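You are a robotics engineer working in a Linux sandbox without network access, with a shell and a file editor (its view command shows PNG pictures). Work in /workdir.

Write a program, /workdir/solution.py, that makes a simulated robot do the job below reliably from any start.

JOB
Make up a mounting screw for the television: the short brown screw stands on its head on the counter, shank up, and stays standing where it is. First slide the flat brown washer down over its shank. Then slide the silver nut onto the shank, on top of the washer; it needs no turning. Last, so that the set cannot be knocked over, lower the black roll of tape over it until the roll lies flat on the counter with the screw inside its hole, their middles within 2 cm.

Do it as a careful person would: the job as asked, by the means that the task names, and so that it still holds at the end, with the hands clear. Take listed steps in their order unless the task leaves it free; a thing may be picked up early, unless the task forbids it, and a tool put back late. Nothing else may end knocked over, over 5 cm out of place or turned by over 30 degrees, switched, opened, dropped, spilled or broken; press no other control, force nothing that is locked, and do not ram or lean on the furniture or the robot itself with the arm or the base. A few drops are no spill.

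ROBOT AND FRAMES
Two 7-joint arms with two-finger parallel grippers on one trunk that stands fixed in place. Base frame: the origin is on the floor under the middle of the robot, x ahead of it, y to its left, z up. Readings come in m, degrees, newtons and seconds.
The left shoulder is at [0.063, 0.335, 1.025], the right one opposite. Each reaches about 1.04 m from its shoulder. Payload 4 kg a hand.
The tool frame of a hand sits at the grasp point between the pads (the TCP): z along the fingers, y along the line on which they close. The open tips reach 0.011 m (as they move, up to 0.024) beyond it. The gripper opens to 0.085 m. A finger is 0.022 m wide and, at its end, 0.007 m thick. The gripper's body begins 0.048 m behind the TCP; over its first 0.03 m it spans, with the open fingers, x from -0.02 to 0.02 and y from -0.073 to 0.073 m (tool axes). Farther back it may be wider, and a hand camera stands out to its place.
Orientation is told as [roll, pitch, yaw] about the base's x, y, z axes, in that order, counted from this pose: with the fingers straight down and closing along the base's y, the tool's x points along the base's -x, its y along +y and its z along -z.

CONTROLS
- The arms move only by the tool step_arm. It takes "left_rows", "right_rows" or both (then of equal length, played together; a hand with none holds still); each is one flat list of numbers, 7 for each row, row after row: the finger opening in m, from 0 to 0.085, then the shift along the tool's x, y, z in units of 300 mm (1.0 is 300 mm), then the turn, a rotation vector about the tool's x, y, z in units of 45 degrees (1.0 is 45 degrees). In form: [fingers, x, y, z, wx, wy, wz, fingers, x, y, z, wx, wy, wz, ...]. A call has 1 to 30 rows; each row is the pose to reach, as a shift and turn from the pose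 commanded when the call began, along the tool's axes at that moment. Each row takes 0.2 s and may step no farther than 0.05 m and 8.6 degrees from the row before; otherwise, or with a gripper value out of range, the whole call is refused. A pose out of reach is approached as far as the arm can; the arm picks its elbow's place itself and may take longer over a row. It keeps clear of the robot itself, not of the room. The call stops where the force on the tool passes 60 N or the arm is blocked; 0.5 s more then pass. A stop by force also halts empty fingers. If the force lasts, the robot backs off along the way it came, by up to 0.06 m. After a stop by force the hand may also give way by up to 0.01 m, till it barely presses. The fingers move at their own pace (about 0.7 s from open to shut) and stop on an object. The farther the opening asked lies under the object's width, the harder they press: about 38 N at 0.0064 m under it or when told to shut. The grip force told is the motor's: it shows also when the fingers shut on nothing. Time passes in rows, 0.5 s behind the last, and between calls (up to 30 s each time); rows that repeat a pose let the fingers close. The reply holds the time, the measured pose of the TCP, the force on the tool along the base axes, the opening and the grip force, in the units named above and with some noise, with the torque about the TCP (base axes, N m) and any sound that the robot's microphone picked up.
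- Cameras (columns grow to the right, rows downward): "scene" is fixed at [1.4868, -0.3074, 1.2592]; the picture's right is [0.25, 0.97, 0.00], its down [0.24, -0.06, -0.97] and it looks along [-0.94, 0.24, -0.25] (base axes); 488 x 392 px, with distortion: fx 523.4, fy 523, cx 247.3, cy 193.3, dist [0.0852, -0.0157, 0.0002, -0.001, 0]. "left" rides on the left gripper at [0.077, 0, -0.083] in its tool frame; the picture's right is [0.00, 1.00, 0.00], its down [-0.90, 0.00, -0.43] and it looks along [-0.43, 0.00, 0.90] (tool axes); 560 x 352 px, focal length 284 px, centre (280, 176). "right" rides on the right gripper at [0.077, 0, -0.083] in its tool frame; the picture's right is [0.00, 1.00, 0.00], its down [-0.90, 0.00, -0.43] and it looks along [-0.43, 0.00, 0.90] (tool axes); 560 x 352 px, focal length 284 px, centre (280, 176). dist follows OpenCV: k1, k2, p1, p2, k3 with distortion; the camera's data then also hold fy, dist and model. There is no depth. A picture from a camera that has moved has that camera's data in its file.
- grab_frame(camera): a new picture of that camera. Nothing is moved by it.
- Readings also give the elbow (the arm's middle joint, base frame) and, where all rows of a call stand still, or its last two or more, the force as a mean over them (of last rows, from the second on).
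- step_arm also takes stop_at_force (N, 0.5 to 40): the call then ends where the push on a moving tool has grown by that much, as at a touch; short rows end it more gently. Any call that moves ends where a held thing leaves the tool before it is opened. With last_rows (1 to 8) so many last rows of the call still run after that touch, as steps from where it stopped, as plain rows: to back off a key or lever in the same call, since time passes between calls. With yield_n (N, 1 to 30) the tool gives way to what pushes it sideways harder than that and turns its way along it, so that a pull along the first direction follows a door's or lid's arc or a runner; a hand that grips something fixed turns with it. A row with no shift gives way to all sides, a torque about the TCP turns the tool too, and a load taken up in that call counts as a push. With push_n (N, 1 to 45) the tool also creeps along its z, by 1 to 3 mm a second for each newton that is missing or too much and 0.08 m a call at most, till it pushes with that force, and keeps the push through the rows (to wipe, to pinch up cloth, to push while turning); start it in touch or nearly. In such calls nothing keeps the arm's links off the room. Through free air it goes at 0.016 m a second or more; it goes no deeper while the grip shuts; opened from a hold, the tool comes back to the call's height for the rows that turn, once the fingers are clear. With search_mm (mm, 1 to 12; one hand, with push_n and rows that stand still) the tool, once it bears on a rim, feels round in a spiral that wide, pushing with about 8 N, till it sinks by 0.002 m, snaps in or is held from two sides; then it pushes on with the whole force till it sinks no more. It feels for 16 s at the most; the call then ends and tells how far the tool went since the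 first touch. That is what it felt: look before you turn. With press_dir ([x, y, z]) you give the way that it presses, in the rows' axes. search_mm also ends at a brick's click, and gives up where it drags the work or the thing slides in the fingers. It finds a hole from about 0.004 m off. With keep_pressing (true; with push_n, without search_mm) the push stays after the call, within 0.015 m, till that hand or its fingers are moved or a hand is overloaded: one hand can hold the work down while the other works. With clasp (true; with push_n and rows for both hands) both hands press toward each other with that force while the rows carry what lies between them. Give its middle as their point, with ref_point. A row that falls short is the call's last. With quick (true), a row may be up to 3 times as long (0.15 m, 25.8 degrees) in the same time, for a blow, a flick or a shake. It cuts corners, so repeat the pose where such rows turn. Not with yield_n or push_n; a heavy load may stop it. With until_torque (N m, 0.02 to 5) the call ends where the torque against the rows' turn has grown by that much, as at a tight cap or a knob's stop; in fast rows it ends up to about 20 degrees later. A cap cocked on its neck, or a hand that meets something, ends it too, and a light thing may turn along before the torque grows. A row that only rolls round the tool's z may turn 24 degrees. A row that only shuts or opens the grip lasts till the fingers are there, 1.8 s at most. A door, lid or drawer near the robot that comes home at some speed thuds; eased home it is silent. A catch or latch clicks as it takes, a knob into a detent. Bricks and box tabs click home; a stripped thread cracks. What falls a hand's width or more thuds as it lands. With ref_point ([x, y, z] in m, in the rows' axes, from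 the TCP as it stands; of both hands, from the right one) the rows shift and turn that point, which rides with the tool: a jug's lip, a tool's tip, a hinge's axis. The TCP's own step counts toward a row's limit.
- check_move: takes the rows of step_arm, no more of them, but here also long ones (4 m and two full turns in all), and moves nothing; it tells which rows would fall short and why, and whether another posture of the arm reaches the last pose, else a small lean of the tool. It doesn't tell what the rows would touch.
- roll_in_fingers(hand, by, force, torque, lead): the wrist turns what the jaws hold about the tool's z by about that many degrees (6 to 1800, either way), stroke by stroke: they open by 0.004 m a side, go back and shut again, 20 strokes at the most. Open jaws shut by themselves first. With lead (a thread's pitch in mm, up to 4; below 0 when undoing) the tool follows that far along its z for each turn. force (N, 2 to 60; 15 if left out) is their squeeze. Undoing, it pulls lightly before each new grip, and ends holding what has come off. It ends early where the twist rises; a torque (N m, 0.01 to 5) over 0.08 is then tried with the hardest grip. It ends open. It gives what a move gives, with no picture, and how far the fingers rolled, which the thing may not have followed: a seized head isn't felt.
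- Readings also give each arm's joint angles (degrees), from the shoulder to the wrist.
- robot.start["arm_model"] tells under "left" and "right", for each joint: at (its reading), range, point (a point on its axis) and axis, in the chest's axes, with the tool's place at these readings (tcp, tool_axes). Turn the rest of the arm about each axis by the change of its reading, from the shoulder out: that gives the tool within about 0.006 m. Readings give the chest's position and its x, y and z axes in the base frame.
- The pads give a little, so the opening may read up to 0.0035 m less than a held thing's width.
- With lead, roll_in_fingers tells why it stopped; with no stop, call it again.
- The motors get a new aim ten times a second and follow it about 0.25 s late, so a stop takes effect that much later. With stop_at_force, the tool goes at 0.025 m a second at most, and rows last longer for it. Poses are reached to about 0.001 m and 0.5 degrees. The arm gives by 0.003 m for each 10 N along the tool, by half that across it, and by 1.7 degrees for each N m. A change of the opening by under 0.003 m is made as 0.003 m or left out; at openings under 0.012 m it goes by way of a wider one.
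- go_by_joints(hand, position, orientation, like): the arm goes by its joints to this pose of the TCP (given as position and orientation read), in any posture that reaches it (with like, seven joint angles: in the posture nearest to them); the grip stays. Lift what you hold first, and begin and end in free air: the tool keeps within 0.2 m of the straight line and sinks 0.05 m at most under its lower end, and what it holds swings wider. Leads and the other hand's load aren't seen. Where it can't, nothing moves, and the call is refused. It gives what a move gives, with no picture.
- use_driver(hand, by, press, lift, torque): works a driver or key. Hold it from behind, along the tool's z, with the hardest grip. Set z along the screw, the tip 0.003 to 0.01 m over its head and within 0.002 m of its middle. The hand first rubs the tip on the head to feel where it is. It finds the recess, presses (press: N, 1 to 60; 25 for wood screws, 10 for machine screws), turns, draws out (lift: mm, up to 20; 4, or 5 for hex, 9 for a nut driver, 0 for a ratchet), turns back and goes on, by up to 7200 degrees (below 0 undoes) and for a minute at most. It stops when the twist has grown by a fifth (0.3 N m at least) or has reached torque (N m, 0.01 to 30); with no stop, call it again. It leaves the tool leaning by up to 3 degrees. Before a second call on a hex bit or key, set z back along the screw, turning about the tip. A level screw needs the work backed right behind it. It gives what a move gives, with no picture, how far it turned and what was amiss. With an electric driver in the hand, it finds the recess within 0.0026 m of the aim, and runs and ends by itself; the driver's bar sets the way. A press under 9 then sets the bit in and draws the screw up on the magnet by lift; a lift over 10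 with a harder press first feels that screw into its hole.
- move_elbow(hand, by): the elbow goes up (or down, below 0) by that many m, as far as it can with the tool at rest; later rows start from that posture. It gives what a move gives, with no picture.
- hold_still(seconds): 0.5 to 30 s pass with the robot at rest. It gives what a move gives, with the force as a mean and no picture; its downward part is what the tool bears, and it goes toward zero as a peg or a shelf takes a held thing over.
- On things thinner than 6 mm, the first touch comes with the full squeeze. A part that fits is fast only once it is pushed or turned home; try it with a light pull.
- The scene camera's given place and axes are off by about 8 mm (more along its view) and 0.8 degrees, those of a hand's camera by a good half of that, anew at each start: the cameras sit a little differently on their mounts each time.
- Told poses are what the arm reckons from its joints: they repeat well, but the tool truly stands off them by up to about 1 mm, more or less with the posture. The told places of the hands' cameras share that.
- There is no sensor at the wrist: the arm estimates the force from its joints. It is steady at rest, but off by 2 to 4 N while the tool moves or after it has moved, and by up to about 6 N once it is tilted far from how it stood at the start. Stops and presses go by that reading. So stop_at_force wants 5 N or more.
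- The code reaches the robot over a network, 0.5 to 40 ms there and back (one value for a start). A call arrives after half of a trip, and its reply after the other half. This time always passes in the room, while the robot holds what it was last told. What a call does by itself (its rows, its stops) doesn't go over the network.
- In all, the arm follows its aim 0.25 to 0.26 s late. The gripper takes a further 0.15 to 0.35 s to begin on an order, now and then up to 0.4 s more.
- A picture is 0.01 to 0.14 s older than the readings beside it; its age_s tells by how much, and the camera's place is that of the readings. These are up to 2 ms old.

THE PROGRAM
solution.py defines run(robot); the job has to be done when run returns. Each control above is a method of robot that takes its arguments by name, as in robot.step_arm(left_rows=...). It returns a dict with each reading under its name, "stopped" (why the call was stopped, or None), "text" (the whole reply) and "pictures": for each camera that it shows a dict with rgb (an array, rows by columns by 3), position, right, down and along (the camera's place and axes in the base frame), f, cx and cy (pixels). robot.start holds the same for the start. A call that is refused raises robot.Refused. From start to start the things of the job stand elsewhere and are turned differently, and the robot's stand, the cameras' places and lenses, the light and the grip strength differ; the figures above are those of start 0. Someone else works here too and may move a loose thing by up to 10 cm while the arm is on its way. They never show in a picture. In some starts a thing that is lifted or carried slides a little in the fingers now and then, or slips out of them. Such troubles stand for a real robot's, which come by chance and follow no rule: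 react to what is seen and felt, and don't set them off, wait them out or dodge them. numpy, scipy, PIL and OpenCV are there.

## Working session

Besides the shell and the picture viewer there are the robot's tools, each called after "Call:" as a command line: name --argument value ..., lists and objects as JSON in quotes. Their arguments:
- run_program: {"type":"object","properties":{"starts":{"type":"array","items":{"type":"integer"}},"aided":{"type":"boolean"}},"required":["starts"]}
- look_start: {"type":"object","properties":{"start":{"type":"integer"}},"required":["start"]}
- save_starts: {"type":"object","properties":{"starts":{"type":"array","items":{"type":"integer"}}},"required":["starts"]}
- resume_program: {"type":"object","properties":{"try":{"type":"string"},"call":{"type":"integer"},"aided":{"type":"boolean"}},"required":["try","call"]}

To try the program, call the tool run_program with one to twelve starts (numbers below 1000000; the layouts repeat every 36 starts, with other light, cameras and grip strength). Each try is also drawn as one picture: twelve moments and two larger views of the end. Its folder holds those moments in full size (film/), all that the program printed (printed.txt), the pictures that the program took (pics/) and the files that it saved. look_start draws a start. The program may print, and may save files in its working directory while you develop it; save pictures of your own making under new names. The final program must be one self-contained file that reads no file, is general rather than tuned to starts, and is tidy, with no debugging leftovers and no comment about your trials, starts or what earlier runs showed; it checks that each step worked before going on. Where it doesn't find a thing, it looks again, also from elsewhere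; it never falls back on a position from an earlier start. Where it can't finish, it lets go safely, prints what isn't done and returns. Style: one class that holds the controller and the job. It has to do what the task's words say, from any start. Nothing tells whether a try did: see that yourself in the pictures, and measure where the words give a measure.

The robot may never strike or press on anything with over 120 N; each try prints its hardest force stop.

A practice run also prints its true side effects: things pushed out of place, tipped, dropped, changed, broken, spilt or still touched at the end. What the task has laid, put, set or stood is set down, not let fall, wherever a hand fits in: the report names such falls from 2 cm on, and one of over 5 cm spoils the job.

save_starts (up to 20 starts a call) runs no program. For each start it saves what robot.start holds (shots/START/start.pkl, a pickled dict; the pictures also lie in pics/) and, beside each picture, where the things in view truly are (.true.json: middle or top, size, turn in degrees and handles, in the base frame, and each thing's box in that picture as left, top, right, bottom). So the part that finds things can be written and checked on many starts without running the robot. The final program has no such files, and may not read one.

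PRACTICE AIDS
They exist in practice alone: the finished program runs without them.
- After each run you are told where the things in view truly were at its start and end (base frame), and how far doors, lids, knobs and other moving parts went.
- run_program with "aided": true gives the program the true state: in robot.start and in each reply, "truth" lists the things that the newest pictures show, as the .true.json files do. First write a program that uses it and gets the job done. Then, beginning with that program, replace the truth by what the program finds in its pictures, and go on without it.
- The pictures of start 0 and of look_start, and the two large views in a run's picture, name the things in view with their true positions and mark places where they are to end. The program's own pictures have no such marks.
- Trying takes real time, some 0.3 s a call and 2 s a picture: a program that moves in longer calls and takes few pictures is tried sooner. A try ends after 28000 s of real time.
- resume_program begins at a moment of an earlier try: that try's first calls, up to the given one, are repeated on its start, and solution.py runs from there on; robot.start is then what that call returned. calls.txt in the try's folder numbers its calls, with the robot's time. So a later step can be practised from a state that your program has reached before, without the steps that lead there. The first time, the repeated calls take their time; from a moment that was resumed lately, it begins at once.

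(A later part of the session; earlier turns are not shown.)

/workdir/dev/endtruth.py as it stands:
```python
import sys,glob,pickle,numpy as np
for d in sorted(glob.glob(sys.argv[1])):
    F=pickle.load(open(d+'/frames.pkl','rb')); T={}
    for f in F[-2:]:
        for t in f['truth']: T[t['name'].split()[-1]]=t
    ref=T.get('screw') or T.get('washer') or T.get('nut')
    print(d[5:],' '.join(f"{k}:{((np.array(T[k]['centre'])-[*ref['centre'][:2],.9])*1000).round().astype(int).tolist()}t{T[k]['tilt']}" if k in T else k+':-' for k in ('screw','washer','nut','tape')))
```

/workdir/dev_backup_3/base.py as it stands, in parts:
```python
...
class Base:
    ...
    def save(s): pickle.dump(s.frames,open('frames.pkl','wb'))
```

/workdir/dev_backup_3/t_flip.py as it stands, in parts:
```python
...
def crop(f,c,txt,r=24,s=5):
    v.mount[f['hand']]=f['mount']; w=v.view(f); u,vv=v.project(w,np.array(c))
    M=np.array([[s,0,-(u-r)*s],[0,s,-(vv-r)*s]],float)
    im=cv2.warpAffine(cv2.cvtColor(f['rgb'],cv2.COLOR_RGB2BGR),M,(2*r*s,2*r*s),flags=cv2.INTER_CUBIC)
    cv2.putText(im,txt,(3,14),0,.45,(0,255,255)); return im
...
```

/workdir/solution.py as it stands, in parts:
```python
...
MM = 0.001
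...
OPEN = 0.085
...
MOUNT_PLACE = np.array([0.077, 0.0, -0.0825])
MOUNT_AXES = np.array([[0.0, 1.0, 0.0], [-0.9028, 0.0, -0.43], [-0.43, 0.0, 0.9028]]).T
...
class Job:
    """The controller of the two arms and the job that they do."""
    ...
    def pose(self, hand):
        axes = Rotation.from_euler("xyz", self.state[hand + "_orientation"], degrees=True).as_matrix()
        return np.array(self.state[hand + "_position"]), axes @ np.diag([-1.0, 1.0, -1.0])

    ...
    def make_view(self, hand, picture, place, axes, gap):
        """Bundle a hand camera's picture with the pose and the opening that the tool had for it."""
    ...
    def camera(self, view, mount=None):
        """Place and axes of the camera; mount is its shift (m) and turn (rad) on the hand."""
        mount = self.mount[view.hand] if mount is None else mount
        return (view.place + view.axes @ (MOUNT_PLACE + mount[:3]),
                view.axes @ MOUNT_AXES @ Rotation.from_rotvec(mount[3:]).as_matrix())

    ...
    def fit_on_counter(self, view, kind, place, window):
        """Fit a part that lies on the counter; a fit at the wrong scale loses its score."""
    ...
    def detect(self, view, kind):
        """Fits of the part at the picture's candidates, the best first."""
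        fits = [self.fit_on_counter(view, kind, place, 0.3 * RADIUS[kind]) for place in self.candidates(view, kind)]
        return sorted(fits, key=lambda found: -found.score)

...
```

Call:
run_program --starts '[1042,1025,1029,1014,1078,1061]'

```text
start 1042: the program ran to its end; ended at 226 s after 159 calls; force stops 0; side effects: none; picture: runs/042_start1042/film.png
truly, at the start (base frame, m): tube washer middle [0.655, 0.059, 0.901], turned -133.0 degrees; tube screw middle [0.553, 0.162, 0.911], turned -90.0 degrees; nut middle [0.661, 0.003, 0.904], turned -128.0 degrees; insulating tape middle [0.927, -0.12, 0.909], turned 28.0 degrees; counter front strip top [0.56, 0.025, 0.9], turned -90.0 degrees
truly, at the end (base frame, m): tube washer middle [0.553, 0.161, 0.908], turned -126.0 degrees; tube screw middle [0.553, 0.162, 0.911], turned -91.0 degrees; nut middle [0.553, 0.161, 0.913], turned -139.0 degrees; insulating tape middle [0.552, 0.161, 0.909], turned 60.0 degrees; counter front strip top [0.56, 0.025, 0.9], turned -90.0 degrees; enamel mug middle [0.52, -0.605, 0.94], turned 180.0 degrees
Done: washer and nut are on the screw, and the tape lies round it.

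start 1025: the program ran to its end; ended at 177 s after 133 calls; force stops 0; side effects: none; picture: runs/042_start1025/film.png
truly, at the start (base frame, m): tube washer middle [0.572, -0.096, 0.901], turned -87.0 degrees; tube screw middle [0.516, -0.208, 0.911], turned -90.0 degrees; nut middle [0.429, -0.173, 0.904], turned -116.0 degrees; insulating tape middle [0.869, -0.272, 0.909], turned 97.0 degrees; counter front strip top [0.56, 0.025, 0.9], turned -90.0 degrees; lid middle [0.64, -0.605, 1.11], turned -90.0 degrees; enamel mug middle [0.52, -0.605, 0.94], turned -180.0 degrees; water bottle middle [0.64, -0.605, 1.006], turned -90.0 degrees; kettle lid middle [0.528, -0.755, 1.037], turned 180.0 degrees; stove kettle middle [0.545, -0.755, 1.012], turned 180.0 degrees
truly, at the end (base frame, m): insulating tape middle [0.517, -0.207, 0.909], turned 109.0 degrees; counter front strip top [0.56, 0.025, 0.9], turned -90.0 degrees; enamel mug middle [0.52, -0.605, 0.94], turned -180.0 degrees; lid middle [0.64, -0.605, 1.11], turned -90.0 degrees; kettle lid middle [0.528, -0.755, 1.037], turned 180.0 degrees
Done: washer and nut are on the screw, and the tape lies round it.

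start 1029: the program ran to its end; ended at 256 s after 194 calls; force stops 0; side effects: none; picture: runs/042_start1029/film.png
truly, at the start (base frame, m): tube washer middle [0.667, 0.28, 0.901], turned 160.0 degrees; tube screw middle [0.471, 0.155, 0.911], turned -90.0 degrees; nut middle [0.676, -0.022, 0.904], turned 143.0 degrees; insulating tape middle [0.884, -0.245, 0.909], turned -14.0 degrees; counter front strip top [0.56, 0.075, 0.9], turned -90.0 degrees
truly, at the end (base frame, m): tube washer middle [0.472, 0.155, 0.908], turned 142.0 degrees; tube screw middle [0.472, 0.155, 0.911], turned -90.0 degrees; nut middle [0.472, 0.154, 0.913], turned 170.0 degrees; insulating tape middle [0.472, 0.155, 0.909], turned 38.0 degrees; counter front strip top [0.56, 0.075, 0.9], turned -90.0 degrees; enamel mug middle [0.52, -0.555, 0.94], turned 180.0 degrees; lid middle [0.64, -0.555, 1.11], turned -90.0 degrees; kettle lid middle [0.528, -0.705, 1.037], turned 180.0 degrees; water bottle middle [0.64, -0.555, 1.006], turned -90.0 degrees; stove kettle middle [0.545, -0.705, 1.012], turned 180.0 degrees
nut: it slipped out of the fingers
tape: it slipped out of the fingers
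Done: washer and nut are on the screw, and the tape lies round it.

start 1014: the program ran to its end; ended at 223 s after 159 calls; force stops 0; side effects: none; picture: runs/042_start1014/film.png
truly, at the start (base frame, m): tube washer middle [0.596, 0.294, 0.901], turned -129.0 degrees; tube screw middle [0.421, 0.176, 0.911], turned -90.0 degrees; nut middle [0.398, -0.343, 0.904], turned 74.0 degrees; insulating tape middle [0.872, -0.122, 0.909], turned -163.0 degrees; counter front strip top [0.51, 0.025, 0.9], turned -90.0 degrees
truly, at the end (base frame, m): tube washer middle [0.424, 0.176, 0.908], turned -159.0 degrees; tube screw middle [0.424, 0.175, 0.911], turned -89.0 degrees; nut middle [0.422, 0.176, 0.913], turned 115.0 degrees; insulating tape middle [0.423, 0.175, 0.909], turned -123.0 degrees; counter front strip top [0.51, 0.025, 0.9], turned -90.0 degrees
Done: washer and nut are on the screw, and the tape lies round it.

start 1078: the program ran to its end; ended at 246 s after 197 calls; force stops 0; side effects: none; picture: runs/042_start1078/film.png
truly, at the start (base frame, m): tube washer middle [0.655, 0.059, 0.901], turned -133.0 degrees; tube screw middle [0.553, 0.162, 0.911], turned -90.0 degrees; nut middle [0.661, 0.003, 0.904], turned -128.0 degrees; insulating tape middle [0.927, -0.12, 0.909], turned 28.0 degrees; counter front strip top [0.56, 0.025, 0.9], turned -90.0 degrees
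truly, at the end (base frame, m): tube washer middle [0.553, 0.162, 0.908], turned -126.0 degrees; tube screw middle [0.553, 0.162, 0.911], turned -90.0 degrees; nut middle [0.554, 0.162, 0.913], turned -140.0 degrees; insulating tape middle [0.553, 0.162, 0.909], turned 68.0 degrees; counter front strip top [0.56, 0.025, 0.9], turned -90.0 degrees
washer: it slipped out of the fingers
tape: it slipped out of the fingers
Done: washer and nut are on the screw, and the tape lies round it.

start 1061: the program ran to its end; ended at 191 s after 141 calls; force stops 0; side effects: none; picture: runs/042_start1061/film.png
truly, at the start (base frame, m): tube washer middle [0.572, -0.096, 0.901], turned -87.0 degrees; tube screw middle [0.516, -0.208, 0.911], turned -90.0 degrees; nut middle [0.429, -0.173, 0.904], turned -116.0 degrees; insulating tape middle [0.869, -0.272, 0.909], turned 97.0 degrees; counter front strip top [0.56, 0.025, 0.9], turned -90.0 degrees; enamel mug middle [0.52, -0.605, 0.94], turned 180.0 degrees; water bottle middle [0.64, -0.605, 1.006], turned -90.0 degrees
truly, at the end (base frame, m): nut middle [0.518, -0.207, 0.913], turned -104.0 degrees; insulating tape middle [0.516, -0.207, 0.909], turned 109.0 degrees; counter front strip top [0.56, 0.025, 0.9], turned -90.0 degrees; enamel mug middle [0.52, -0.605, 0.94], turned 180.0 degrees
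Done: washer and nut are on the screw, and the tape lies round it.
```

```bash
cd /workdir && cat > dev/lastpics.py <<'E'
import sys,glob,os
from PIL import Image, ImageDraw
runs=sorted(glob.glob(sys.argv[1]))
tiles=[]
for r in runs:
    ps=sorted(p for p in glob.glob(r+'/pics/*.png') if 'scene' not in p)
    im=Image.open(ps[-1]).convert('RGB').crop((170,110,390,330)).resize((440,440),Image.LANCZOS)
    ImageDraw.Draw(im).text((5,5),os.path.basename(r),fill=(255,0,0))
    tiles.append(im)
n=3 if len(tiles)<=6 else 4
W=Image.new('RGB',(440*n,440*((len(tiles)+n-1)//n)))
for i,t in enumerate(tiles): W.paste(t,(440*(i%n),440*(i//n)))
W.save(sys.argv[2])
E
python3 dev/lastpics.py 'runs/042_*' /tmp/last042.png; python3 dev/endtruth.py 'runs/042_*'
```

```text
Traceback (most recent call last):
  File "/workdir/dev/endtruth.py", line 3, in <module>
    F=pickle.load(open(d+'/frames.pkl','rb')); T={}
                  ~~~~^^^^^^^^^^^^^^^^^^^^^^
FileNotFoundError: [Errno 2] No such file or directory: 'runs/042_start1014/frames.pkl'
```

View /tmp/last042.png

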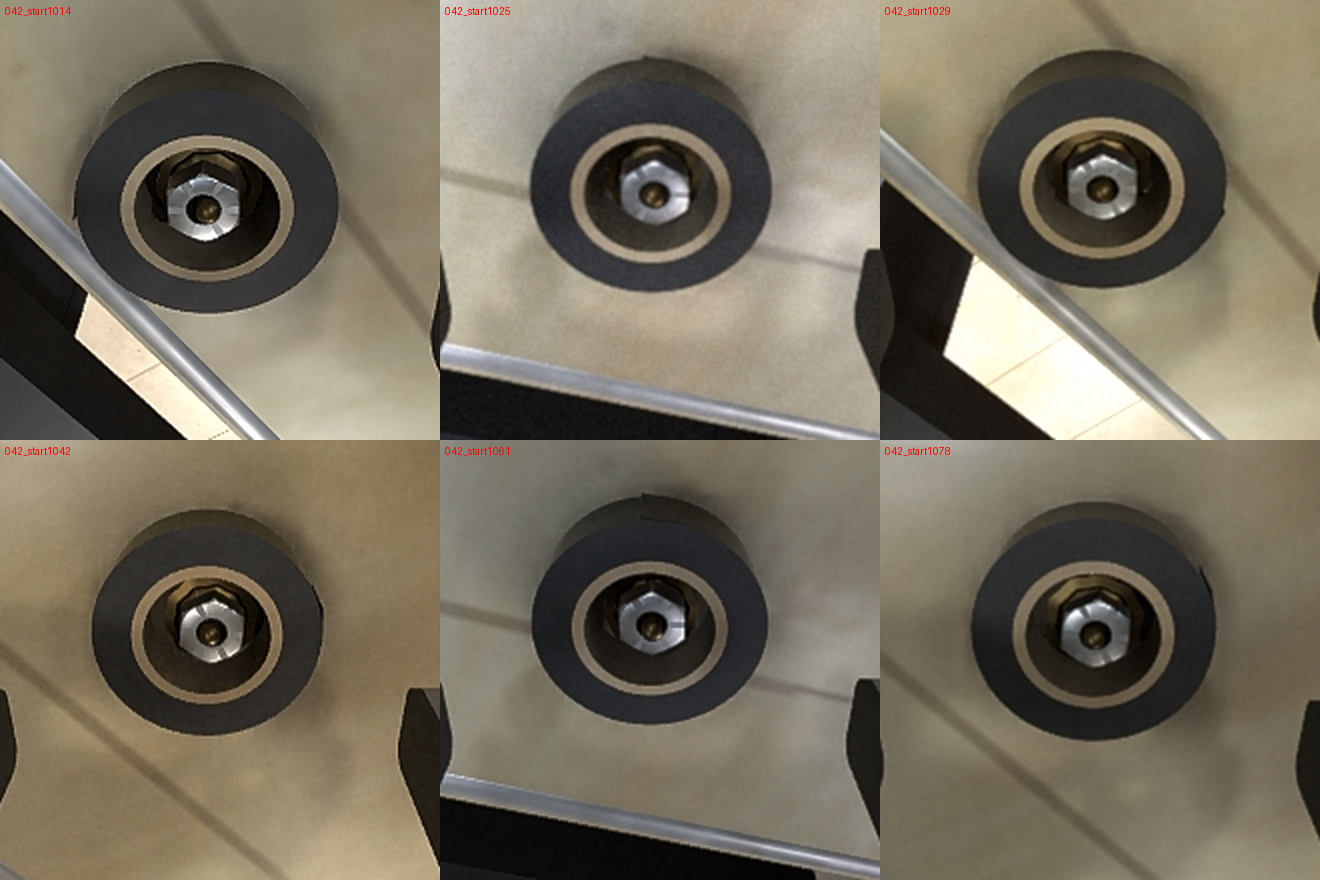

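Call:
run_program --starts '[1012,1013,1015,1016,1017,1018,1019,1020,1021,1022,1023,1024]'

```text
start 1012: the program ran to its end; ended at 107 s after 59 calls; force stops 0; side effects: none; picture: runs/043_start1012/film.png
truly, at the start (base frame, m): tube washer middle [0.433, -0.05, 0.901], turned -10.0 degrees; tube screw middle [0.439, 0.056, 0.911], turned -90.0 degrees; nut middle [0.521, 0.092, 0.904], turned -73.0 degrees; insulating tape middle [0.723, -0.358, 0.909], turned 116.0 degrees; counter front strip top [0.51, 0.025, 0.9], turned -90.0 degrees; enamel mug middle [0.47, -0.605, 0.94], turned -180.0 degrees; water bottle middle [0.59, -0.605, 1.006], turned -90.0 degrees
truly, at the end (base frame, m): tube washer middle [0.433, -0.05, 0.901], turned -10.0 degrees; tube screw middle [0.439, 0.056, 0.911], turned -90.0 degrees; nut middle [0.521, 0.092, 0.904], turned -73.0 degrees; insulating tape middle [0.723, -0.358, 0.909], turned 116.0 degrees; counter front strip top [0.51, 0.025, 0.9], turned -90.0 degrees
Not done: washer, nut, tape not in place; the screw is nowhere to be seen

start 1013: the program ran to its end; ended at 209 s after 157 calls; force stops 0; side effects: none; picture: runs/043_start1013/film.png
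truly, at the start (base frame, m): tube washer middle [0.525, 0.129, 0.901], turned 63.0 degrees; tube screw middle [0.415, -0.045, 0.911], turned -90.0 degrees; nut middle [0.42, -0.305, 0.904], turned -41.0 degrees; insulating tape middle [0.672, -0.377, 0.909], turned -7.0 degrees; counter front strip top [0.46, -0.025, 0.9], turned -90.0 degrees; water bottle middle [0.54, -0.655, 1.006], turned -90.0 degrees; enamel mug middle [0.42, -0.655, 0.94], turned -180.0 degrees; steel parts dish middle [0.7, -0.6, 0.921], turned -90.0 degrees
truly, at the end (base frame, m): tube washer middle [0.416, -0.046, 0.908], turned 29.0 degrees; tube screw middle [0.416, -0.046, 0.911], turned -90.0 degrees; nut middle [0.415, -0.046, 0.913], turned -21.0 degrees; insulating tape middle [0.416, -0.045, 0.909], turned 36.0 degrees; counter front strip top [0.46, -0.025, 0.9], turned -90.0 degrees
nut: it is no longer where it was
Done: washer and nut are on the screw, and the tape lies round it.

start 1015: the program ran to its end; ended at 163 s after 124 calls; force stops 0; side effects: none; picture: runs/043_start1015/film.png
truly, at the start (base frame, m): tube washer middle [0.409, -0.074, 0.901], turned -69.0 degrees; tube screw middle [0.505, -0.042, 0.911], turned -90.0 degrees; nut middle [0.598, -0.124, 0.904], turned 146.0 degrees; insulating tape middle [0.823, -0.313, 0.909], turned 34.0 degrees; counter front strip top [0.51, -0.025, 0.9], turned -90.0 degrees
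truly, at the end (base frame, m): tube washer middle [0.506, -0.041, 0.908], turned -72.0 degrees; tube screw middle [0.506, -0.041, 0.911], turned -89.0 degrees; nut middle [0.506, -0.041, 0.913], turned 153.0 degrees; insulating tape middle [0.507, -0.04, 0.909], turned 66.0 degrees; counter front strip top [0.51, -0.025, 0.9], turned -90.0 degrees
Done: washer and nut are on the screw, and the tape lies round it.

start 1016: the program ran to its end; ended at 334 s after 244 calls; force stops 0; side effects: none; picture: runs/043_start1016/film.png
truly, at the start (base frame, m): tube washer middle [0.563, 0.309, 0.901], turned 15.0 degrees; tube screw middle [0.531, -0.06, 0.911], turned -90.0 degrees; nut middle [0.367, -0.145, 0.904], turned -5.0 degrees; insulating tape middle [0.713, -0.236, 0.909], turned 118.0 degrees; counter front strip top [0.46, 0.075, 0.9], turned -90.0 degrees; cross-head screwdriver middle [0.826, 0.33, 0.913], turned 16.0 degrees; flat screwdriver middle [0.777, 0.437, 0.912], turned 32.0 degrees
truly, at the end (base frame, m): tube washer middle [0.531, -0.061, 0.908], turned 35.0 degrees; tube screw middle [0.531, -0.061, 0.911], turned -89.0 degrees; nut middle [0.532, -0.061, 0.913], turned 20.0 degrees; insulating tape middle [0.531, -0.061, 0.909], turned 133.0 degrees; counter front strip top [0.46, 0.075, 0.9], turned -90.0 degrees
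washer: it slipped out of the fingers
washer: it slipped out of the fingers
washer: it slipped out of the fingers
tape: it slipped out of the fingers
Done: washer and nut are on the screw, and the tape lies round it.

start 1017: the program ran to its end; ended at 214 s after 163 calls; force stops 0; side effects: none; picture: runs/043_start1017/film.png
truly, at the start (base frame, m): tube washer middle [0.45, 0.367, 0.901], turned -155.0 degrees; tube screw middle [0.505, 0.119, 0.911], turned -90.0 degrees; nut middle [0.431, -0.017, 0.904], turned -151.0 degrees; insulating tape middle [0.843, -0.217, 0.909], turned -2.0 degrees; counter front strip top [0.51, 0.075, 0.9], turned -90.0 degrees; enamel mug middle [0.47, -0.555, 0.94], turned 180.0 degrees; water bottle middle [0.59, -0.555, 1.006], turned -90.0 degrees
truly, at the end (base frame, m): tube washer middle [0.506, 0.118, 0.908], turned -175.0 degrees; tube screw middle [0.506, 0.118, 0.911], turned -90.0 degrees; nut middle [0.507, 0.118, 0.913], turned -147.0 degrees; insulating tape middle [0.506, 0.118, 0.909], turned 21.0 degrees; counter front strip top [0.51, 0.075, 0.9], turned -90.0 degrees; enamel mug middle [0.47, -0.555, 0.94], turned 180.0 degrees; lid middle [0.59, -0.555, 1.11], turned -90.0 degrees; kettle lid middle [0.478, -0.705, 1.037], turned 180.0 degrees; water bottle middle [0.59, -0.555, 1.006], turned -90.0 degrees; stove kettle middle [0.495, -0.705, 1.012], turned 180.0 degrees
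Done: washer and nut are on the screw, and the tape lies round it.

start 1018: the program ran to its end; ended at 200 s after 151 calls; force stops 0; side effects: none; picture: runs/043_start1018/film.png
truly, at the start (base frame, m): tube washer middle [0.459, 0.238, 0.901], turned 168.0 degrees; tube screw middle [0.432, 0.156, 0.911], turned -90.0 degrees; nut middle [0.436, -0.147, 0.904], turned 93.0 degrees; insulating tape middle [0.726, -0.098, 0.909], turned 10.0 degrees; counter front strip top [0.46, 0.025, 0.9], turned -90.0 degrees; flat screwdriver middle [0.777, 0.387, 0.912], turned 32.0 degrees
truly, at the end (base frame, m): tube washer middle [0.433, 0.155, 0.908], turned 166.0 degrees; tube screw middle [0.433, 0.156, 0.911], turned -90.0 degrees; nut middle [0.433, 0.156, 0.913], turned 94.0 degrees; insulating tape middle [0.434, 0.156, 0.909], turned 43.0 degrees; counter front strip top [0.46, 0.025, 0.9], turned -90.0 degrees
Done: washer and nut are on the screw, and the tape lies round it.

start 1019: the program ran to its end; ended at 293 s after 211 calls; force stops 0; side effects: none; picture: runs/043_start1019/film.png
truly, at the start (base frame, m): tube washer middle [0.525, 0.219, 0.901], turned -110.0 degrees; tube screw middle [0.453, -0.04, 0.911], turned -90.0 degrees; nut middle [0.477, -0.28, 0.904], turned -44.0 degrees; insulating tape middle [0.752, -0.176, 0.909], turned -125.0 degrees; counter front strip top [0.51, -0.025, 0.9], turned -90.0 degrees; cross-head screwdriver middle [0.876, 0.23, 0.913], turned 16.0 degrees; flat screwdriver middle [0.827, 0.337, 0.912], turned 32.0 degrees
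truly, at the end (base frame, m): tube washer middle [0.454, -0.042, 0.908], turned 123.0 degrees; tube screw middle [0.454, -0.041, 0.911], turned -90.0 degrees; nut middle [0.452, -0.041, 0.913], turned -23.0 degrees; insulating tape middle [0.454, -0.041, 0.909], turned -99.0 degrees; counter front strip top [0.51, -0.025, 0.9], turned -90.0 degrees; enamel mug middle [0.47, -0.655, 0.94], turned 180.0 degrees; lid middle [0.59, -0.655, 1.11], turned -90.0 degrees; water bottle middle [0.59, -0.655, 1.006], turned -90.0 degrees
washer: it slipped out of the fingers
washer: it slipped out of the fingers
Done: washer and nut are on the screw, and the tape lies round it.

start 1020: the program ran to its end; ended at 220 s after 167 calls; force stops 0; side effects: none; picture: runs/043_start1020/film.png
truly, at the start (base frame, m): tube washer middle [0.671, 0.264, 0.901], turned -10.0 degrees; tube screw middle [0.652, 0.144, 0.911], turned -90.0 degrees; nut middle [0.479, -0.198, 0.904], turned -115.0 degrees; insulating tape middle [0.694, -0.111, 0.909], turned -173.0 degrees; counter front strip top [0.56, -0.025, 0.9], turned -90.0 degrees
truly, at the end (base frame, m): tube washer middle [0.653, 0.143, 0.908], turned -18.0 degrees; tube screw middle [0.653, 0.143, 0.911], turned -89.0 degrees; nut middle [0.654, 0.143, 0.913], turned -78.0 degrees; insulating tape middle [0.654, 0.144, 0.909], turned -154.0 degrees; counter front strip top [0.56, -0.025, 0.9], turned -90.0 degrees; enamel mug middle [0.52, -0.655, 0.94], turned 180.0 degrees; lid middle [0.64, -0.655, 1.11], turned -90.0 degrees
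Done: washer and nut are on the screw, and the tape lies round it.

start 1021: the program ran to its end; ended at 188 s after 142 calls; force stops 0; side effects: none; picture: runs/043_start1021/film.png
truly, at the start (base frame, m): tube washer middle [0.588, 0.073, 0.901], turned -72.0 degrees; tube screw middle [0.524, 0.238, 0.911], turned -90.0 degrees; nut middle [0.468, -0.357, 0.904], turned -79.0 degrees; insulating tape middle [0.723, -0.12, 0.909], turned -149.0 degrees; counter front strip top [0.51, 0.025, 0.9], turned -90.0 degrees; lid middle [0.59, -0.605, 1.11], turned -90.0 degrees; enamel mug middle [0.47, -0.605, 0.94], turned -180.0 degrees; water bottle middle [0.59, -0.605, 1.006], turned -90.0 degrees
truly, at the end (base frame, m): tube washer middle [0.524, 0.239, 0.908], turned -57.0 degrees; tube screw middle [0.525, 0.238, 0.911], turned -90.0 degrees; nut middle [0.526, 0.238, 0.913], turned -9.0 degrees; insulating tape middle [0.525, 0.239, 0.909], turned -116.0 degrees; counter front strip top [0.51, 0.025, 0.9], turned -90.0 degrees; lid middle [0.59, -0.605, 1.11], turned -90.0 degrees; water bottle middle [0.59, -0.605, 1.006], turned -90.0 degrees
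Done: washer and nut are on the screw, and the tape lies round it.

start 1022: the program ran to its end; ended at 204 s after 159 calls; force stops 0; side effects: none; picture: runs/043_start1022/film.png
truly, at the start (base frame, m): tube washer middle [0.523, 0.126, 0.901], turned 178.0 degrees; tube screw middle [0.552, 0.014, 0.911], turned -90.0 degrees; nut middle [0.586, -0.16, 0.904], turned -63.0 degrees; insulating tape middle [0.856, -0.177, 0.909], turned 23.0 degrees; counter front strip top [0.56, -0.025, 0.9], turned -90.0 degrees; lid middle [0.64, -0.655, 1.11], turned -90.0 degrees; enamel mug middle [0.52, -0.655, 0.94], turned -180.0 degrees; water bottle middle [0.64, -0.655, 1.006], turned -90.0 degrees
truly, at the end (base frame, m): tube washer middle [0.552, 0.014, 0.908], turned 160.0 degrees; tube screw middle [0.552, 0.013, 0.911], turned -89.0 degrees; nut middle [0.551, 0.014, 0.913], turned -25.0 degrees; insulating tape middle [0.552, 0.013, 0.909], turned 47.0 degrees; counter front strip top [0.56, -0.025, 0.9], turned -90.0 degrees; enamel mug middle [0.52, -0.655, 0.94], turned -180.0 degrees; lid middle [0.64, -0.655, 1.11], turned -90.0 degrees
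Done: washer and nut are on the screw, and the tape lies round it.

start 1023: the program ran to its end; ended at 164 s after 119 calls; force stops 0; side effects: none; picture: runs/043_start1023/film.png
truly, at the start (base frame, m): tube washer middle [0.607, 0.196, 0.901], turned -104.0 degrees; tube screw middle [0.535, 0.264, 0.911], turned -90.0 degrees; nut middle [0.529, -0.128, 0.904], turned -42.0 degrees; insulating tape middle [0.643, -0.105, 0.909], turned -157.0 degrees; counter front strip top [0.51, 0.075, 0.9], turned -90.0 degrees
truly, at the end (base frame, m): tube washer middle [0.536, 0.264, 0.908], turned -87.0 degrees; tube screw middle [0.537, 0.264, 0.911], turned -91.0 degrees; nut middle [0.537, 0.264, 0.913], turned -8.0 degrees; insulating tape middle [0.537, 0.264, 0.909], turned -129.0 degrees; counter front strip top [0.51, 0.075, 0.9], turned -90.0 degrees; lid middle [0.59, -0.555, 1.11], turned -90.0 degrees; enamel mug middle [0.47, -0.555, 0.94], turned 180.0 degrees; kettle lid middle [0.478, -0.705, 1.037], turned 180.0 degrees; water bottle middle [0.59, -0.555, 1.006], turned -90.0 degrees; stove kettle middle [0.495, -0.705, 1.012], turned 180.0 degrees
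Done: washer and nut are on the screw, and the tape lies round it.

start 1024: the program ran to its end; ended at 224 s after 181 calls; force stops 0; side effects: none; picture: runs/043_start1024/film.png
truly, at the start (base frame, m): tube washer middle [0.532, -0.092, 0.901], turned -64.0 degrees; tube screw middle [0.448, -0.218, 0.911], turned -90.0 degrees; nut middle [0.386, -0.222, 0.904], turned 6.0 degrees; insulating tape middle [0.844, -0.104, 0.909], turned 0.0 degrees; counter front strip top [0.51, 0.025, 0.9], turned -90.0 degrees
truly, at the end (base frame, m): tube washer middle [0.449, -0.218, 0.908], turned -86.0 degrees; tube screw middle [0.449, -0.218, 0.911], turned -91.0 degrees; nut middle [0.45, -0.218, 0.913], turned 17.0 degrees; insulating tape middle [0.449, -0.217, 0.909], turned 2.0 degrees; counter front strip top [0.51, 0.025, 0.9], turned -90.0 degrees
tape: it slipped out of the fingers
tape: it slipped out of the fingers
tape: it slipped out of the fingers
Done: washer and nut are on the screw, and the tape lies round it.
```

```bash
cd /workdir && ls runs/043_start1012 runs/043_start1012/pics | head -80; cat runs/043_start1012/calls.txt | cut -c1-160 | head -70
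```

```text
runs/043_start1012:
calls.txt
film
film.png
pics
printed.txt
solution.py

runs/043_start1012/pics:
000_left.json
000_left.png
000_right.json
000_right.png
000_scene.json
000_scene.png
012_left.json
012_left.png
016_left.json
016_left.png
019_left.json
019_left.png
023_left.json
023_left.png
026_left.json
026_left.png
031_right.json
031_right.png
035_right.json
035_right.png
038_right.json
038_right.png
043_left.json
043_left.png
047_left.json
047_left.png
052_right.json
052_right.png
055_right.json
055_right.png
059_right.json
059_right.png
063_right.json
063_right.png
068_left.json
068_left.png
071_left.json
071_left.png
1 3.0 s step_arm
2 5.8 s step_arm
3 15.2 s go_by_joints
4 16.7 s step_arm
5 18.5 s step_arm
6 26.8 s go_by_joints
7 30.6 s step_arm
8 31.6 s hold_still
9 31.6 s grab_frame
10 33.9 s step_arm
11 34.9 s hold_still
12 34.9 s grab_frame
13 37.6 s step_arm
14 38.6 s hold_still
15 38.6 s grab_frame
16 40.9 s step_arm
17 41.9 s hold_still
18 41.9 s grab_frame
19 43.9 s step_arm
20 44.9 s hold_still
21 44.9 s grab_frame
22 47.8 s step_arm
23 49.9 s step_arm
24 50.9 s hold_still
25 50.9 s grab_frame
26 54.1 s step_arm
27 55.1 s hold_still
28 55.1 s grab_frame
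29 57.4 s step_arm
30 58.4 s hold_still
31 58.4 s grab_frame
32 63.4 s step_arm
33 67.0 s step_arm
34 68.0 s hold_still
35 68.1 s grab_frame
36 71.2 s step_arm
37 72.3 s hold_still
38 72.3 s grab_frame
39 76.1 s step_arm
40 78.4 s step_arm
41 79.4 s hold_still
42 79.4 s grab_frame
43 82.1 s step_arm
44 83.1 s hold_still
45 83.2 s grab_frame
46 86.0 s step_arm
47 87.0 s hold_still
48 87.0 s grab_frame
49 90.8 s step_arm
50 91.8 s hold_still
51 91.8 s grab_frame
52 96.4 s step_arm
53 99.5 s step_arm
54 100.5 s hold_still
55 100.5 s grab_frame
56 103.2 s step_arm
57 104.2 s hold_still
58 104.2 s grab_frame
59 106.5 s step_arm
```

View /workdir/runs/043_start1012/film.png

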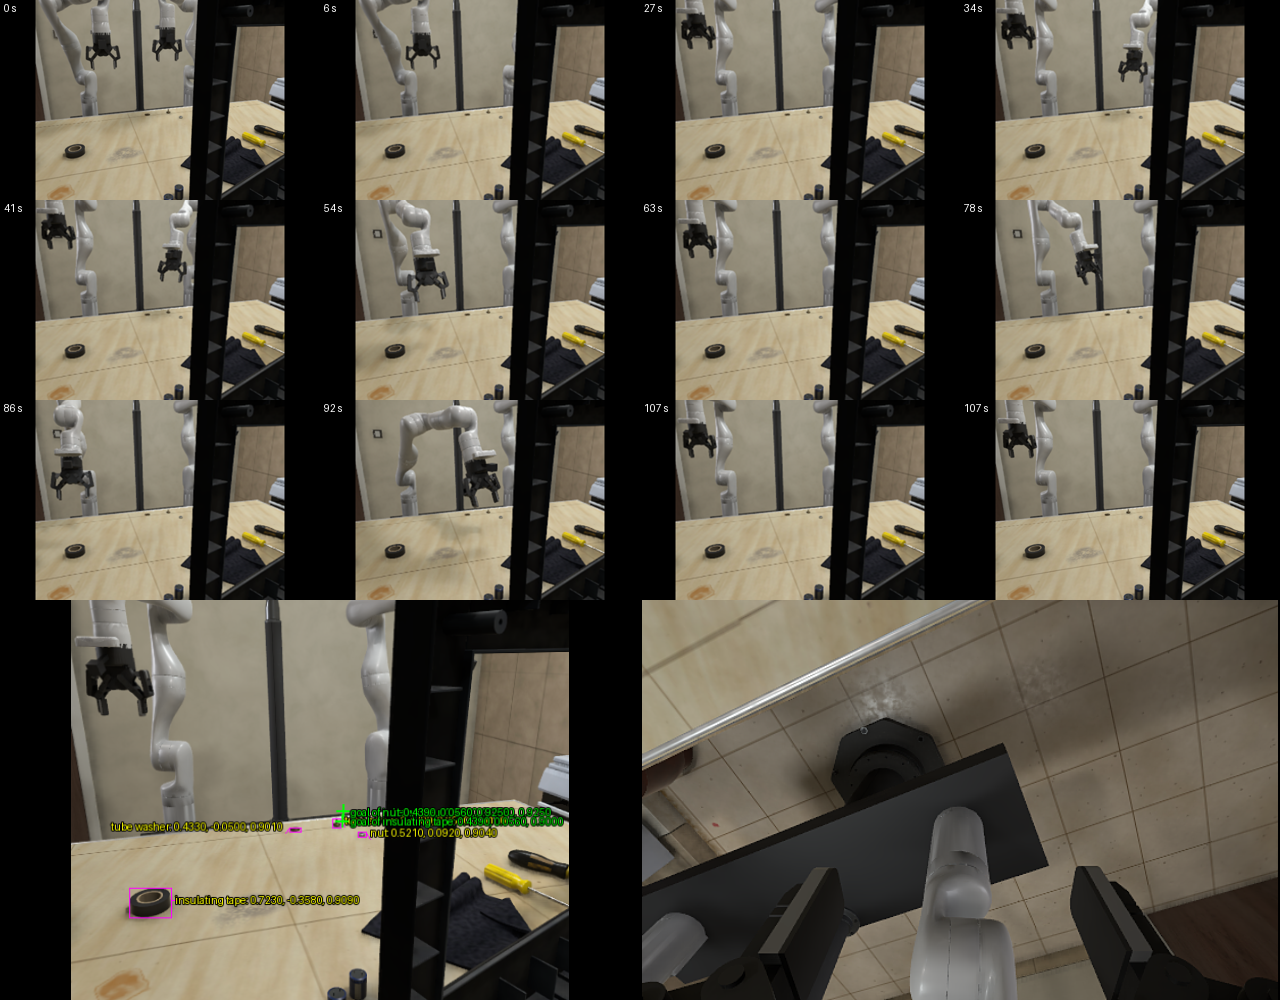

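```bash
cd /workdir && python3 - <<'E'
from PIL import Image, ImageDraw
import glob,os
ps=[p for p in sorted(glob.glob('runs/043_start1012/pics/*.png')) if 'scene' not in p][:9]
W=Image.new('RGB',(560*3,352*3))
for i,p in enumerate(ps):
    im=Image.open(p).convert('RGB'); ImageDraw.Draw(im).text((5,5),os.path.basename(p),fill=(255,0,0))
    W.paste(im,(560*(i%3),352*(i//3)))
W.save('/tmp/m1012.png')
E
cat runs/043_start1012/pics/016_left.json; cat dev/debug.py; ls dev
```

```text
{"position": [0.4381, 0.0606, 1.1667], "right": [-0.586, -0.8104, -0.0039], "down": [-0.8103, 0.5859, 0.013], "along": [-0.0082, 0.0108, -0.9999], "f": 284.3, "cx": 280.0, "cy": 176.0, "age_s": 0.109}

import pickle,traceback
def run(robot):
    np.set_printoptions(suppress=True,precision=2,linewidth=220)
    j=Job(robot); views=[]; log=open('log.txt','w'); ctx=[]; last={}
    def L(*a): print(f"{j.state['t']:6.1f}",'  '*len(ctx),*a,file=log,flush=True)
    gf=robot.grab_frame
    moves=[]
    def rec(name,k):
        r=getattr(robot,name)(**k); moves.append((name,k,{a:b for a,b in r.items() if a not in ('pictures','truth')},'/'.join(ctx),j.hand)); return r
    class R:
        start=robot.start; Refused=robot.Refused
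        def __getattr__(s,n): return getattr(robot,n)
        def step_arm(s,**k): return rec('step_arm',k)
        def go_by_joints(s,**k): return rec('go_by_joints',k)
        def hold_still(s,**k): return rec('hold_still',k)
        def grab_frame(s,camera):
            r=gf(camera=camera); p,A=j.pose(camera)
            views.append(dict(r['pictures'][camera],p=p,R=A,hand=camera,width=j.state[camera+'_width'],truth=r.get('truth',[]),tag='/'.join(ctx),mount=j.mount[camera].copy(),held=j.held and dict(vars(j.held)),t=j.state['t']))
            T={t['name'].split()[-1]:(t['centre'],t.get('tilt')) for t in r.get('truth',[]) if t['name'].split()[-1] in RADIUS}
            ch={k:v for k,v in T.items() if last.get(k)!=v}; last.update(T)
            L('PIC',len(views)-1,camera,ch or ''); return r
    j.robot=R()
    def wrap(name,show=None,quiet=False):
        f=getattr(j,name)
        def g(*a,**k):
            if not quiet: L(name,*[x for x in a if isinstance(x,(str,np.ndarray))]); ctx.append(name)
            try: r=f(*a,**k)
            finally:
                if not quiet: ctx.pop()
            if show: show(r,*a,**k)
            return r
        setattr(j,name,g)
    for n in ('find','locate','lay_flat','find_standing','find_fallen','inspect','pick','take_aim','thread','put_back','release','look_over','park'): wrap(n)
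    wrap('is_seated',lambda r,*a:L('seated',r))
    wrap('calibrate',lambda r:L('mount',j.mount[j.hand][:3]*1000,np.degrees(j.mount[j.hand][3:]),j.places[j.base]*1000))
    wrap('plan_grasp',lambda r,f:L('grasp',j.hand,np.array(r)),True)
    wrap('hold_as',lambda r,f:L('held',j.held.place*1000,'tilt',np.degrees(f.axes[:2,2]),'w',j.state[j.hand+'_width'],j.state[j.hand+'_grasp_force']),True)
    wrap('note',lambda r,v,ks:L('hints',{k:[(round(float(h.score),2),h.place[:2].round(3).tolist()) for h in j.hints[k]] for k in ks}),True)
    wrap('detect',quiet=True); det=j.detect; mute=[0]
    def det2(*a):
        mute[0]=1
        try: return det(*a)
        finally: mute[0]=0
    j.detect=det2
    fa=j.fit_fallen
    def fa2(*a):
        mute[0]=1
        try: r=fa(*a)
        finally: mute[0]=0
        L('fallen none') if not r.score else L('fallen',r.kind,round(r.score,2),(r.middle-j.places[j.base])*1000,'tilt',round(j.slant(r.axes)),'dir',round(j.bearing(r.axes[:,2]))); return r
    j.fit_fallen=fa2
    wrap('fit',lambda r,*a,**k:mute[0] or L('fit',r.kind,r.place*1000,round(r.score,2)),True)
    fo=j.follow
    def follow(poses,feel=False):
        h=j.hand; place=poses[-1][0]; held=j.held
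        try: fo(poses,feel)
        finally:
            r=j.state['stopped']
            if r or feel or 'enter' in ctx or np.linalg.norm(j.pose(h)[0]-place)>.003 or (held and not j.held):
                L('move',(j.pose(h)[0]-place)*1000, 'part-screw' if j.held else '',(j.held_pose()[0]-j.places[j.base])*1000 if j.held else '',j.state[h+'_wrist_force'],j.state[h+'_width'],(r or '')[:90])
    j.follow=follow
    wrap('grasp',lambda r,*a:L('gripped',round(r-a[2]),j.state[j.hand+'_width'],j.state[j.hand+'_wrist_force']))
    wrap('enter',lambda r,*a:L('entered',r))
    import builtins
    globals()['print']=lambda *a,**k:(builtins.print(*a,**k),None if k else L('***',*a))
    try: j.work()
    except Exception: traceback.print_exc(); L(traceback.format_exc())
    pickle.dump(views,open('frames.pkl','wb')); pickle.dump(moves,open('moves.pkl','wb'))
arm.py
arm_old.py
ba1.py
base.py
debug.py
e1.py
e2.py
e3.py
e4.py
e5.py
e6.py
e7.py
endtruth.py
exp1.py
exp10.py
exp2.py
exp3.py
exp4.py
exp5.py
exp6.py
exp7.py
exp8.py
head.py
heldnut.pkl
job.py
lastpics.py
pl.py
reach.py
rect.py
scores.py
seat_scores.py
slides.py
t_alpha.py
t_ba.py
t_close.py
t_detect.py
t_edge.py
t_fallen.py
t_fallen2.py
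t_flip.py
t_flip2.py
t_flip3.py
t_held.py
t_held2.py
t_held3.py
t_moves.py
t_nudge.py
t_nut.py
t_odd.py
t_odd2.py
t_rad.py
t_reach.py
t_seat.py
t_set.py
t_show.py
t_side.py
t_stand.py
t_yaw.py
vision.py
vision_old.py
vlib.py
```

View /tmp/m1012.png

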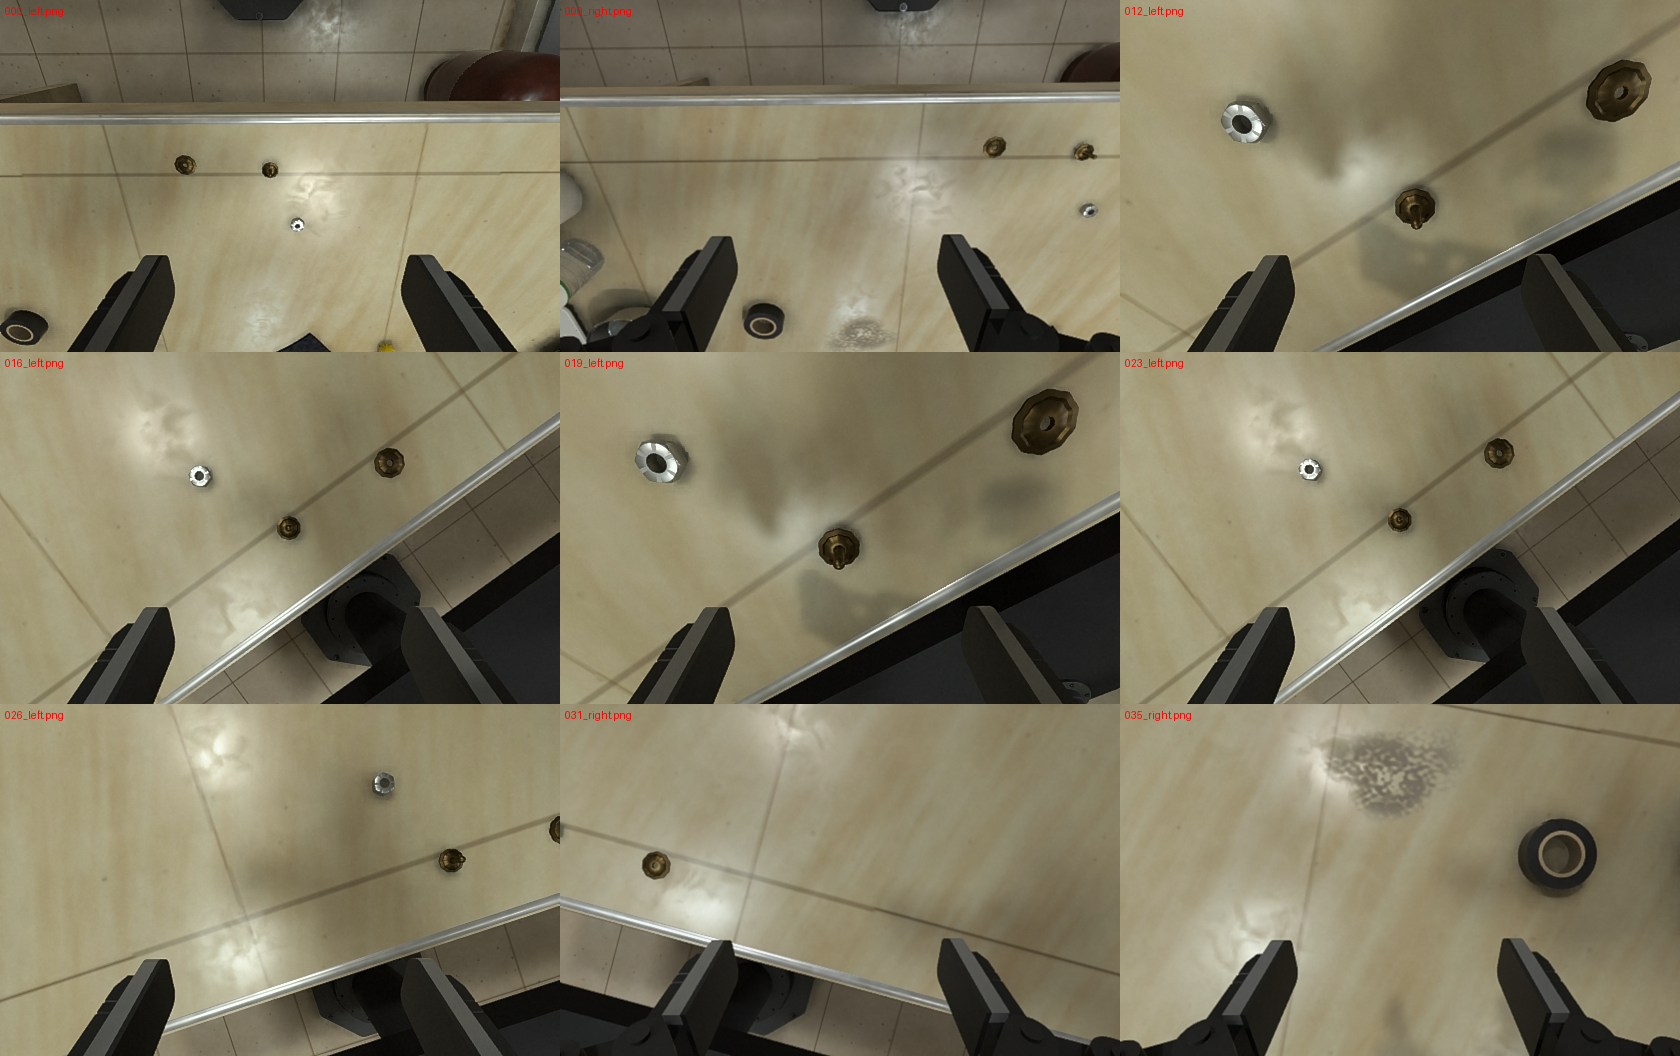

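```bash
cd /workdir && cat > dev/replay.py <<'E'
import json,sys,numpy as np
from PIL import Image
sys.path.insert(0,'/workdir')
import solution as S
from solution import *
class R: pass
def job():
    r=R(); r.start={h+k:v for h in ('left','right') for k,v in (('_position',[0,0,0]),('_orientation',[0,0,0]))}
    return Job(r)
def load(j,path,gap=OPEN):
    d=json.load(open(path.replace('.png','.json')))
    C=np.array([d['right'],d['down'],d['along']]).T
    u,_,v=np.linalg.svd(C@MOUNT_AXES.T); A=u@v
    p=np.array(d['position'])-A@MOUNT_PLACE
    pic=dict(d,rgb=np.array(Image.open(path).convert('RGB')))
    return j.make_view('left' if 'left' in path else 'right',pic,p,A,gap)
E
python3 - <<'E'
import sys; sys.path.insert(0,'/workdir/dev')
from replay import *
np.set_printoptions(suppress=True,precision=1)
j=job()
f0=j.fit
def fit(*a,**k):
    r=f0(*a,**k); print('   fit',r.kind,r.place*1000,round(r.score,2)); return r
for n in ('000_left','012_left','016_left','019_left','023_left'):
    v=load(j,f'/workdir/runs/043_start1012/pics/{n}.png')
    j.fit=f0
    fs=j.detect(v,'screw')
    print(n,[(round(float(f.score),2),f.place*1000) for f in fs], 'eye',j.camera(v)[0]*1000)
    j.fit=fit
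    if fs: 
        print(j.fit_on_counter(v,'screw',fs[0].place,18*MM).score)
    print(j.fit_on_counter(v,'screw',np.array([.439,.056,.9]),18*MM).score)
E
```

```text
000_left [(1.0, array([442.3,  59.1, 900. ])), (0.41, array([ 347.9, -167.9,  900. ])), (0.33, array([345.9, 281.2, 900. ])), (0.0, array([432.1, -46.3, 900. ])), (0.0, array([799.2, 265.2, 900. ]))] eye [ 292.1   71.2 1242.5]
   fit screw [442.5  59.1 905.3] 1.0
   fit washer [444.1  59.9 898. ] 0.31
0.9999997911140704
   fit screw [442.5  59.1 905.2] 1.0
   fit washer [444.3  59.9 897.5] 0.31
0.9999998075144906
012_left [(0.35, array([346.2, -23.9, 900. ])), (0.29, array([329.1, 111.8, 900. ])), (0.21, array([343.3,  59.3, 900. ])), (0.2, array([440.3, -43.5, 900. ])), (0.0, array([436.7,  53.4, 900. ]))] eye [ 505.1   13.9 1045.6]
   fit screw [346.2 -23.9 900. ] 0.0
0.0
   fit screw [436.7  53.4 914.1] 1.0
   fit washer [419.7  63.2 885.9] 0.83
0.0
016_left [(0.61, array([429.8,  56.2, 900. ])), (0.3, array([330.7,  55.8, 900. ])), (0.29, array([333.7,  41.7, 900. ])), (0.21, array([334.9, 134.7, 900. ])), (0.18, array([428.3, -27.6, 900. ]))] eye [ 438.1   60.6 1166.7]
   fit screw [429.9  55.5 879. ] 0.68
   fit washer [429.9  56.2 851.7] 0.73
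0.6769737837550571
   fit screw [431.5  57.1 910.3] 0.86
   fit washer [429.9  56.2 851.5] 0.73
0.8607149825683144
019_left [(0.24, array([331.6,  69.3, 900. ])), (0.24, array([363.2, 123. , 900. ])), (0.0, array([436.6,  53.6, 900. ])), (0.0, array([437. , -44.8, 900. ])), (0.0, array([343.6, -19.8, 900. ]))] eye [ 493.1   10.8 1044.8]
   fit screw [347.7  77.7 900.3] 0.22
0.22270637856843678
   fit screw [436.5  53.6 914. ] 1.0
   fit washer [422.5  64.2 886.1] 0.78
0.0
023_left [(0.86, array([431.8,  57.1, 900. ])), (0.32, array([338. , 132.3, 900. ])), (0.21, array([326.5,  38.4, 900. ])), (0.18, array([282.9,  56.9, 900. ])), (0.18, array([426.6, -27.9, 900. ]))] eye [ 428.5   58.9 1167.1]
   fit screw [431.8  57.1 909.7] 0.86
   fit washer [432.7  56.7 850.7] 0.77
0.8589442359513481
   fit screw [431.7  57.2 907.2] 0.85
   fit washer [432.7  56.7 851. ] 0.78
0.8480960810008815
```

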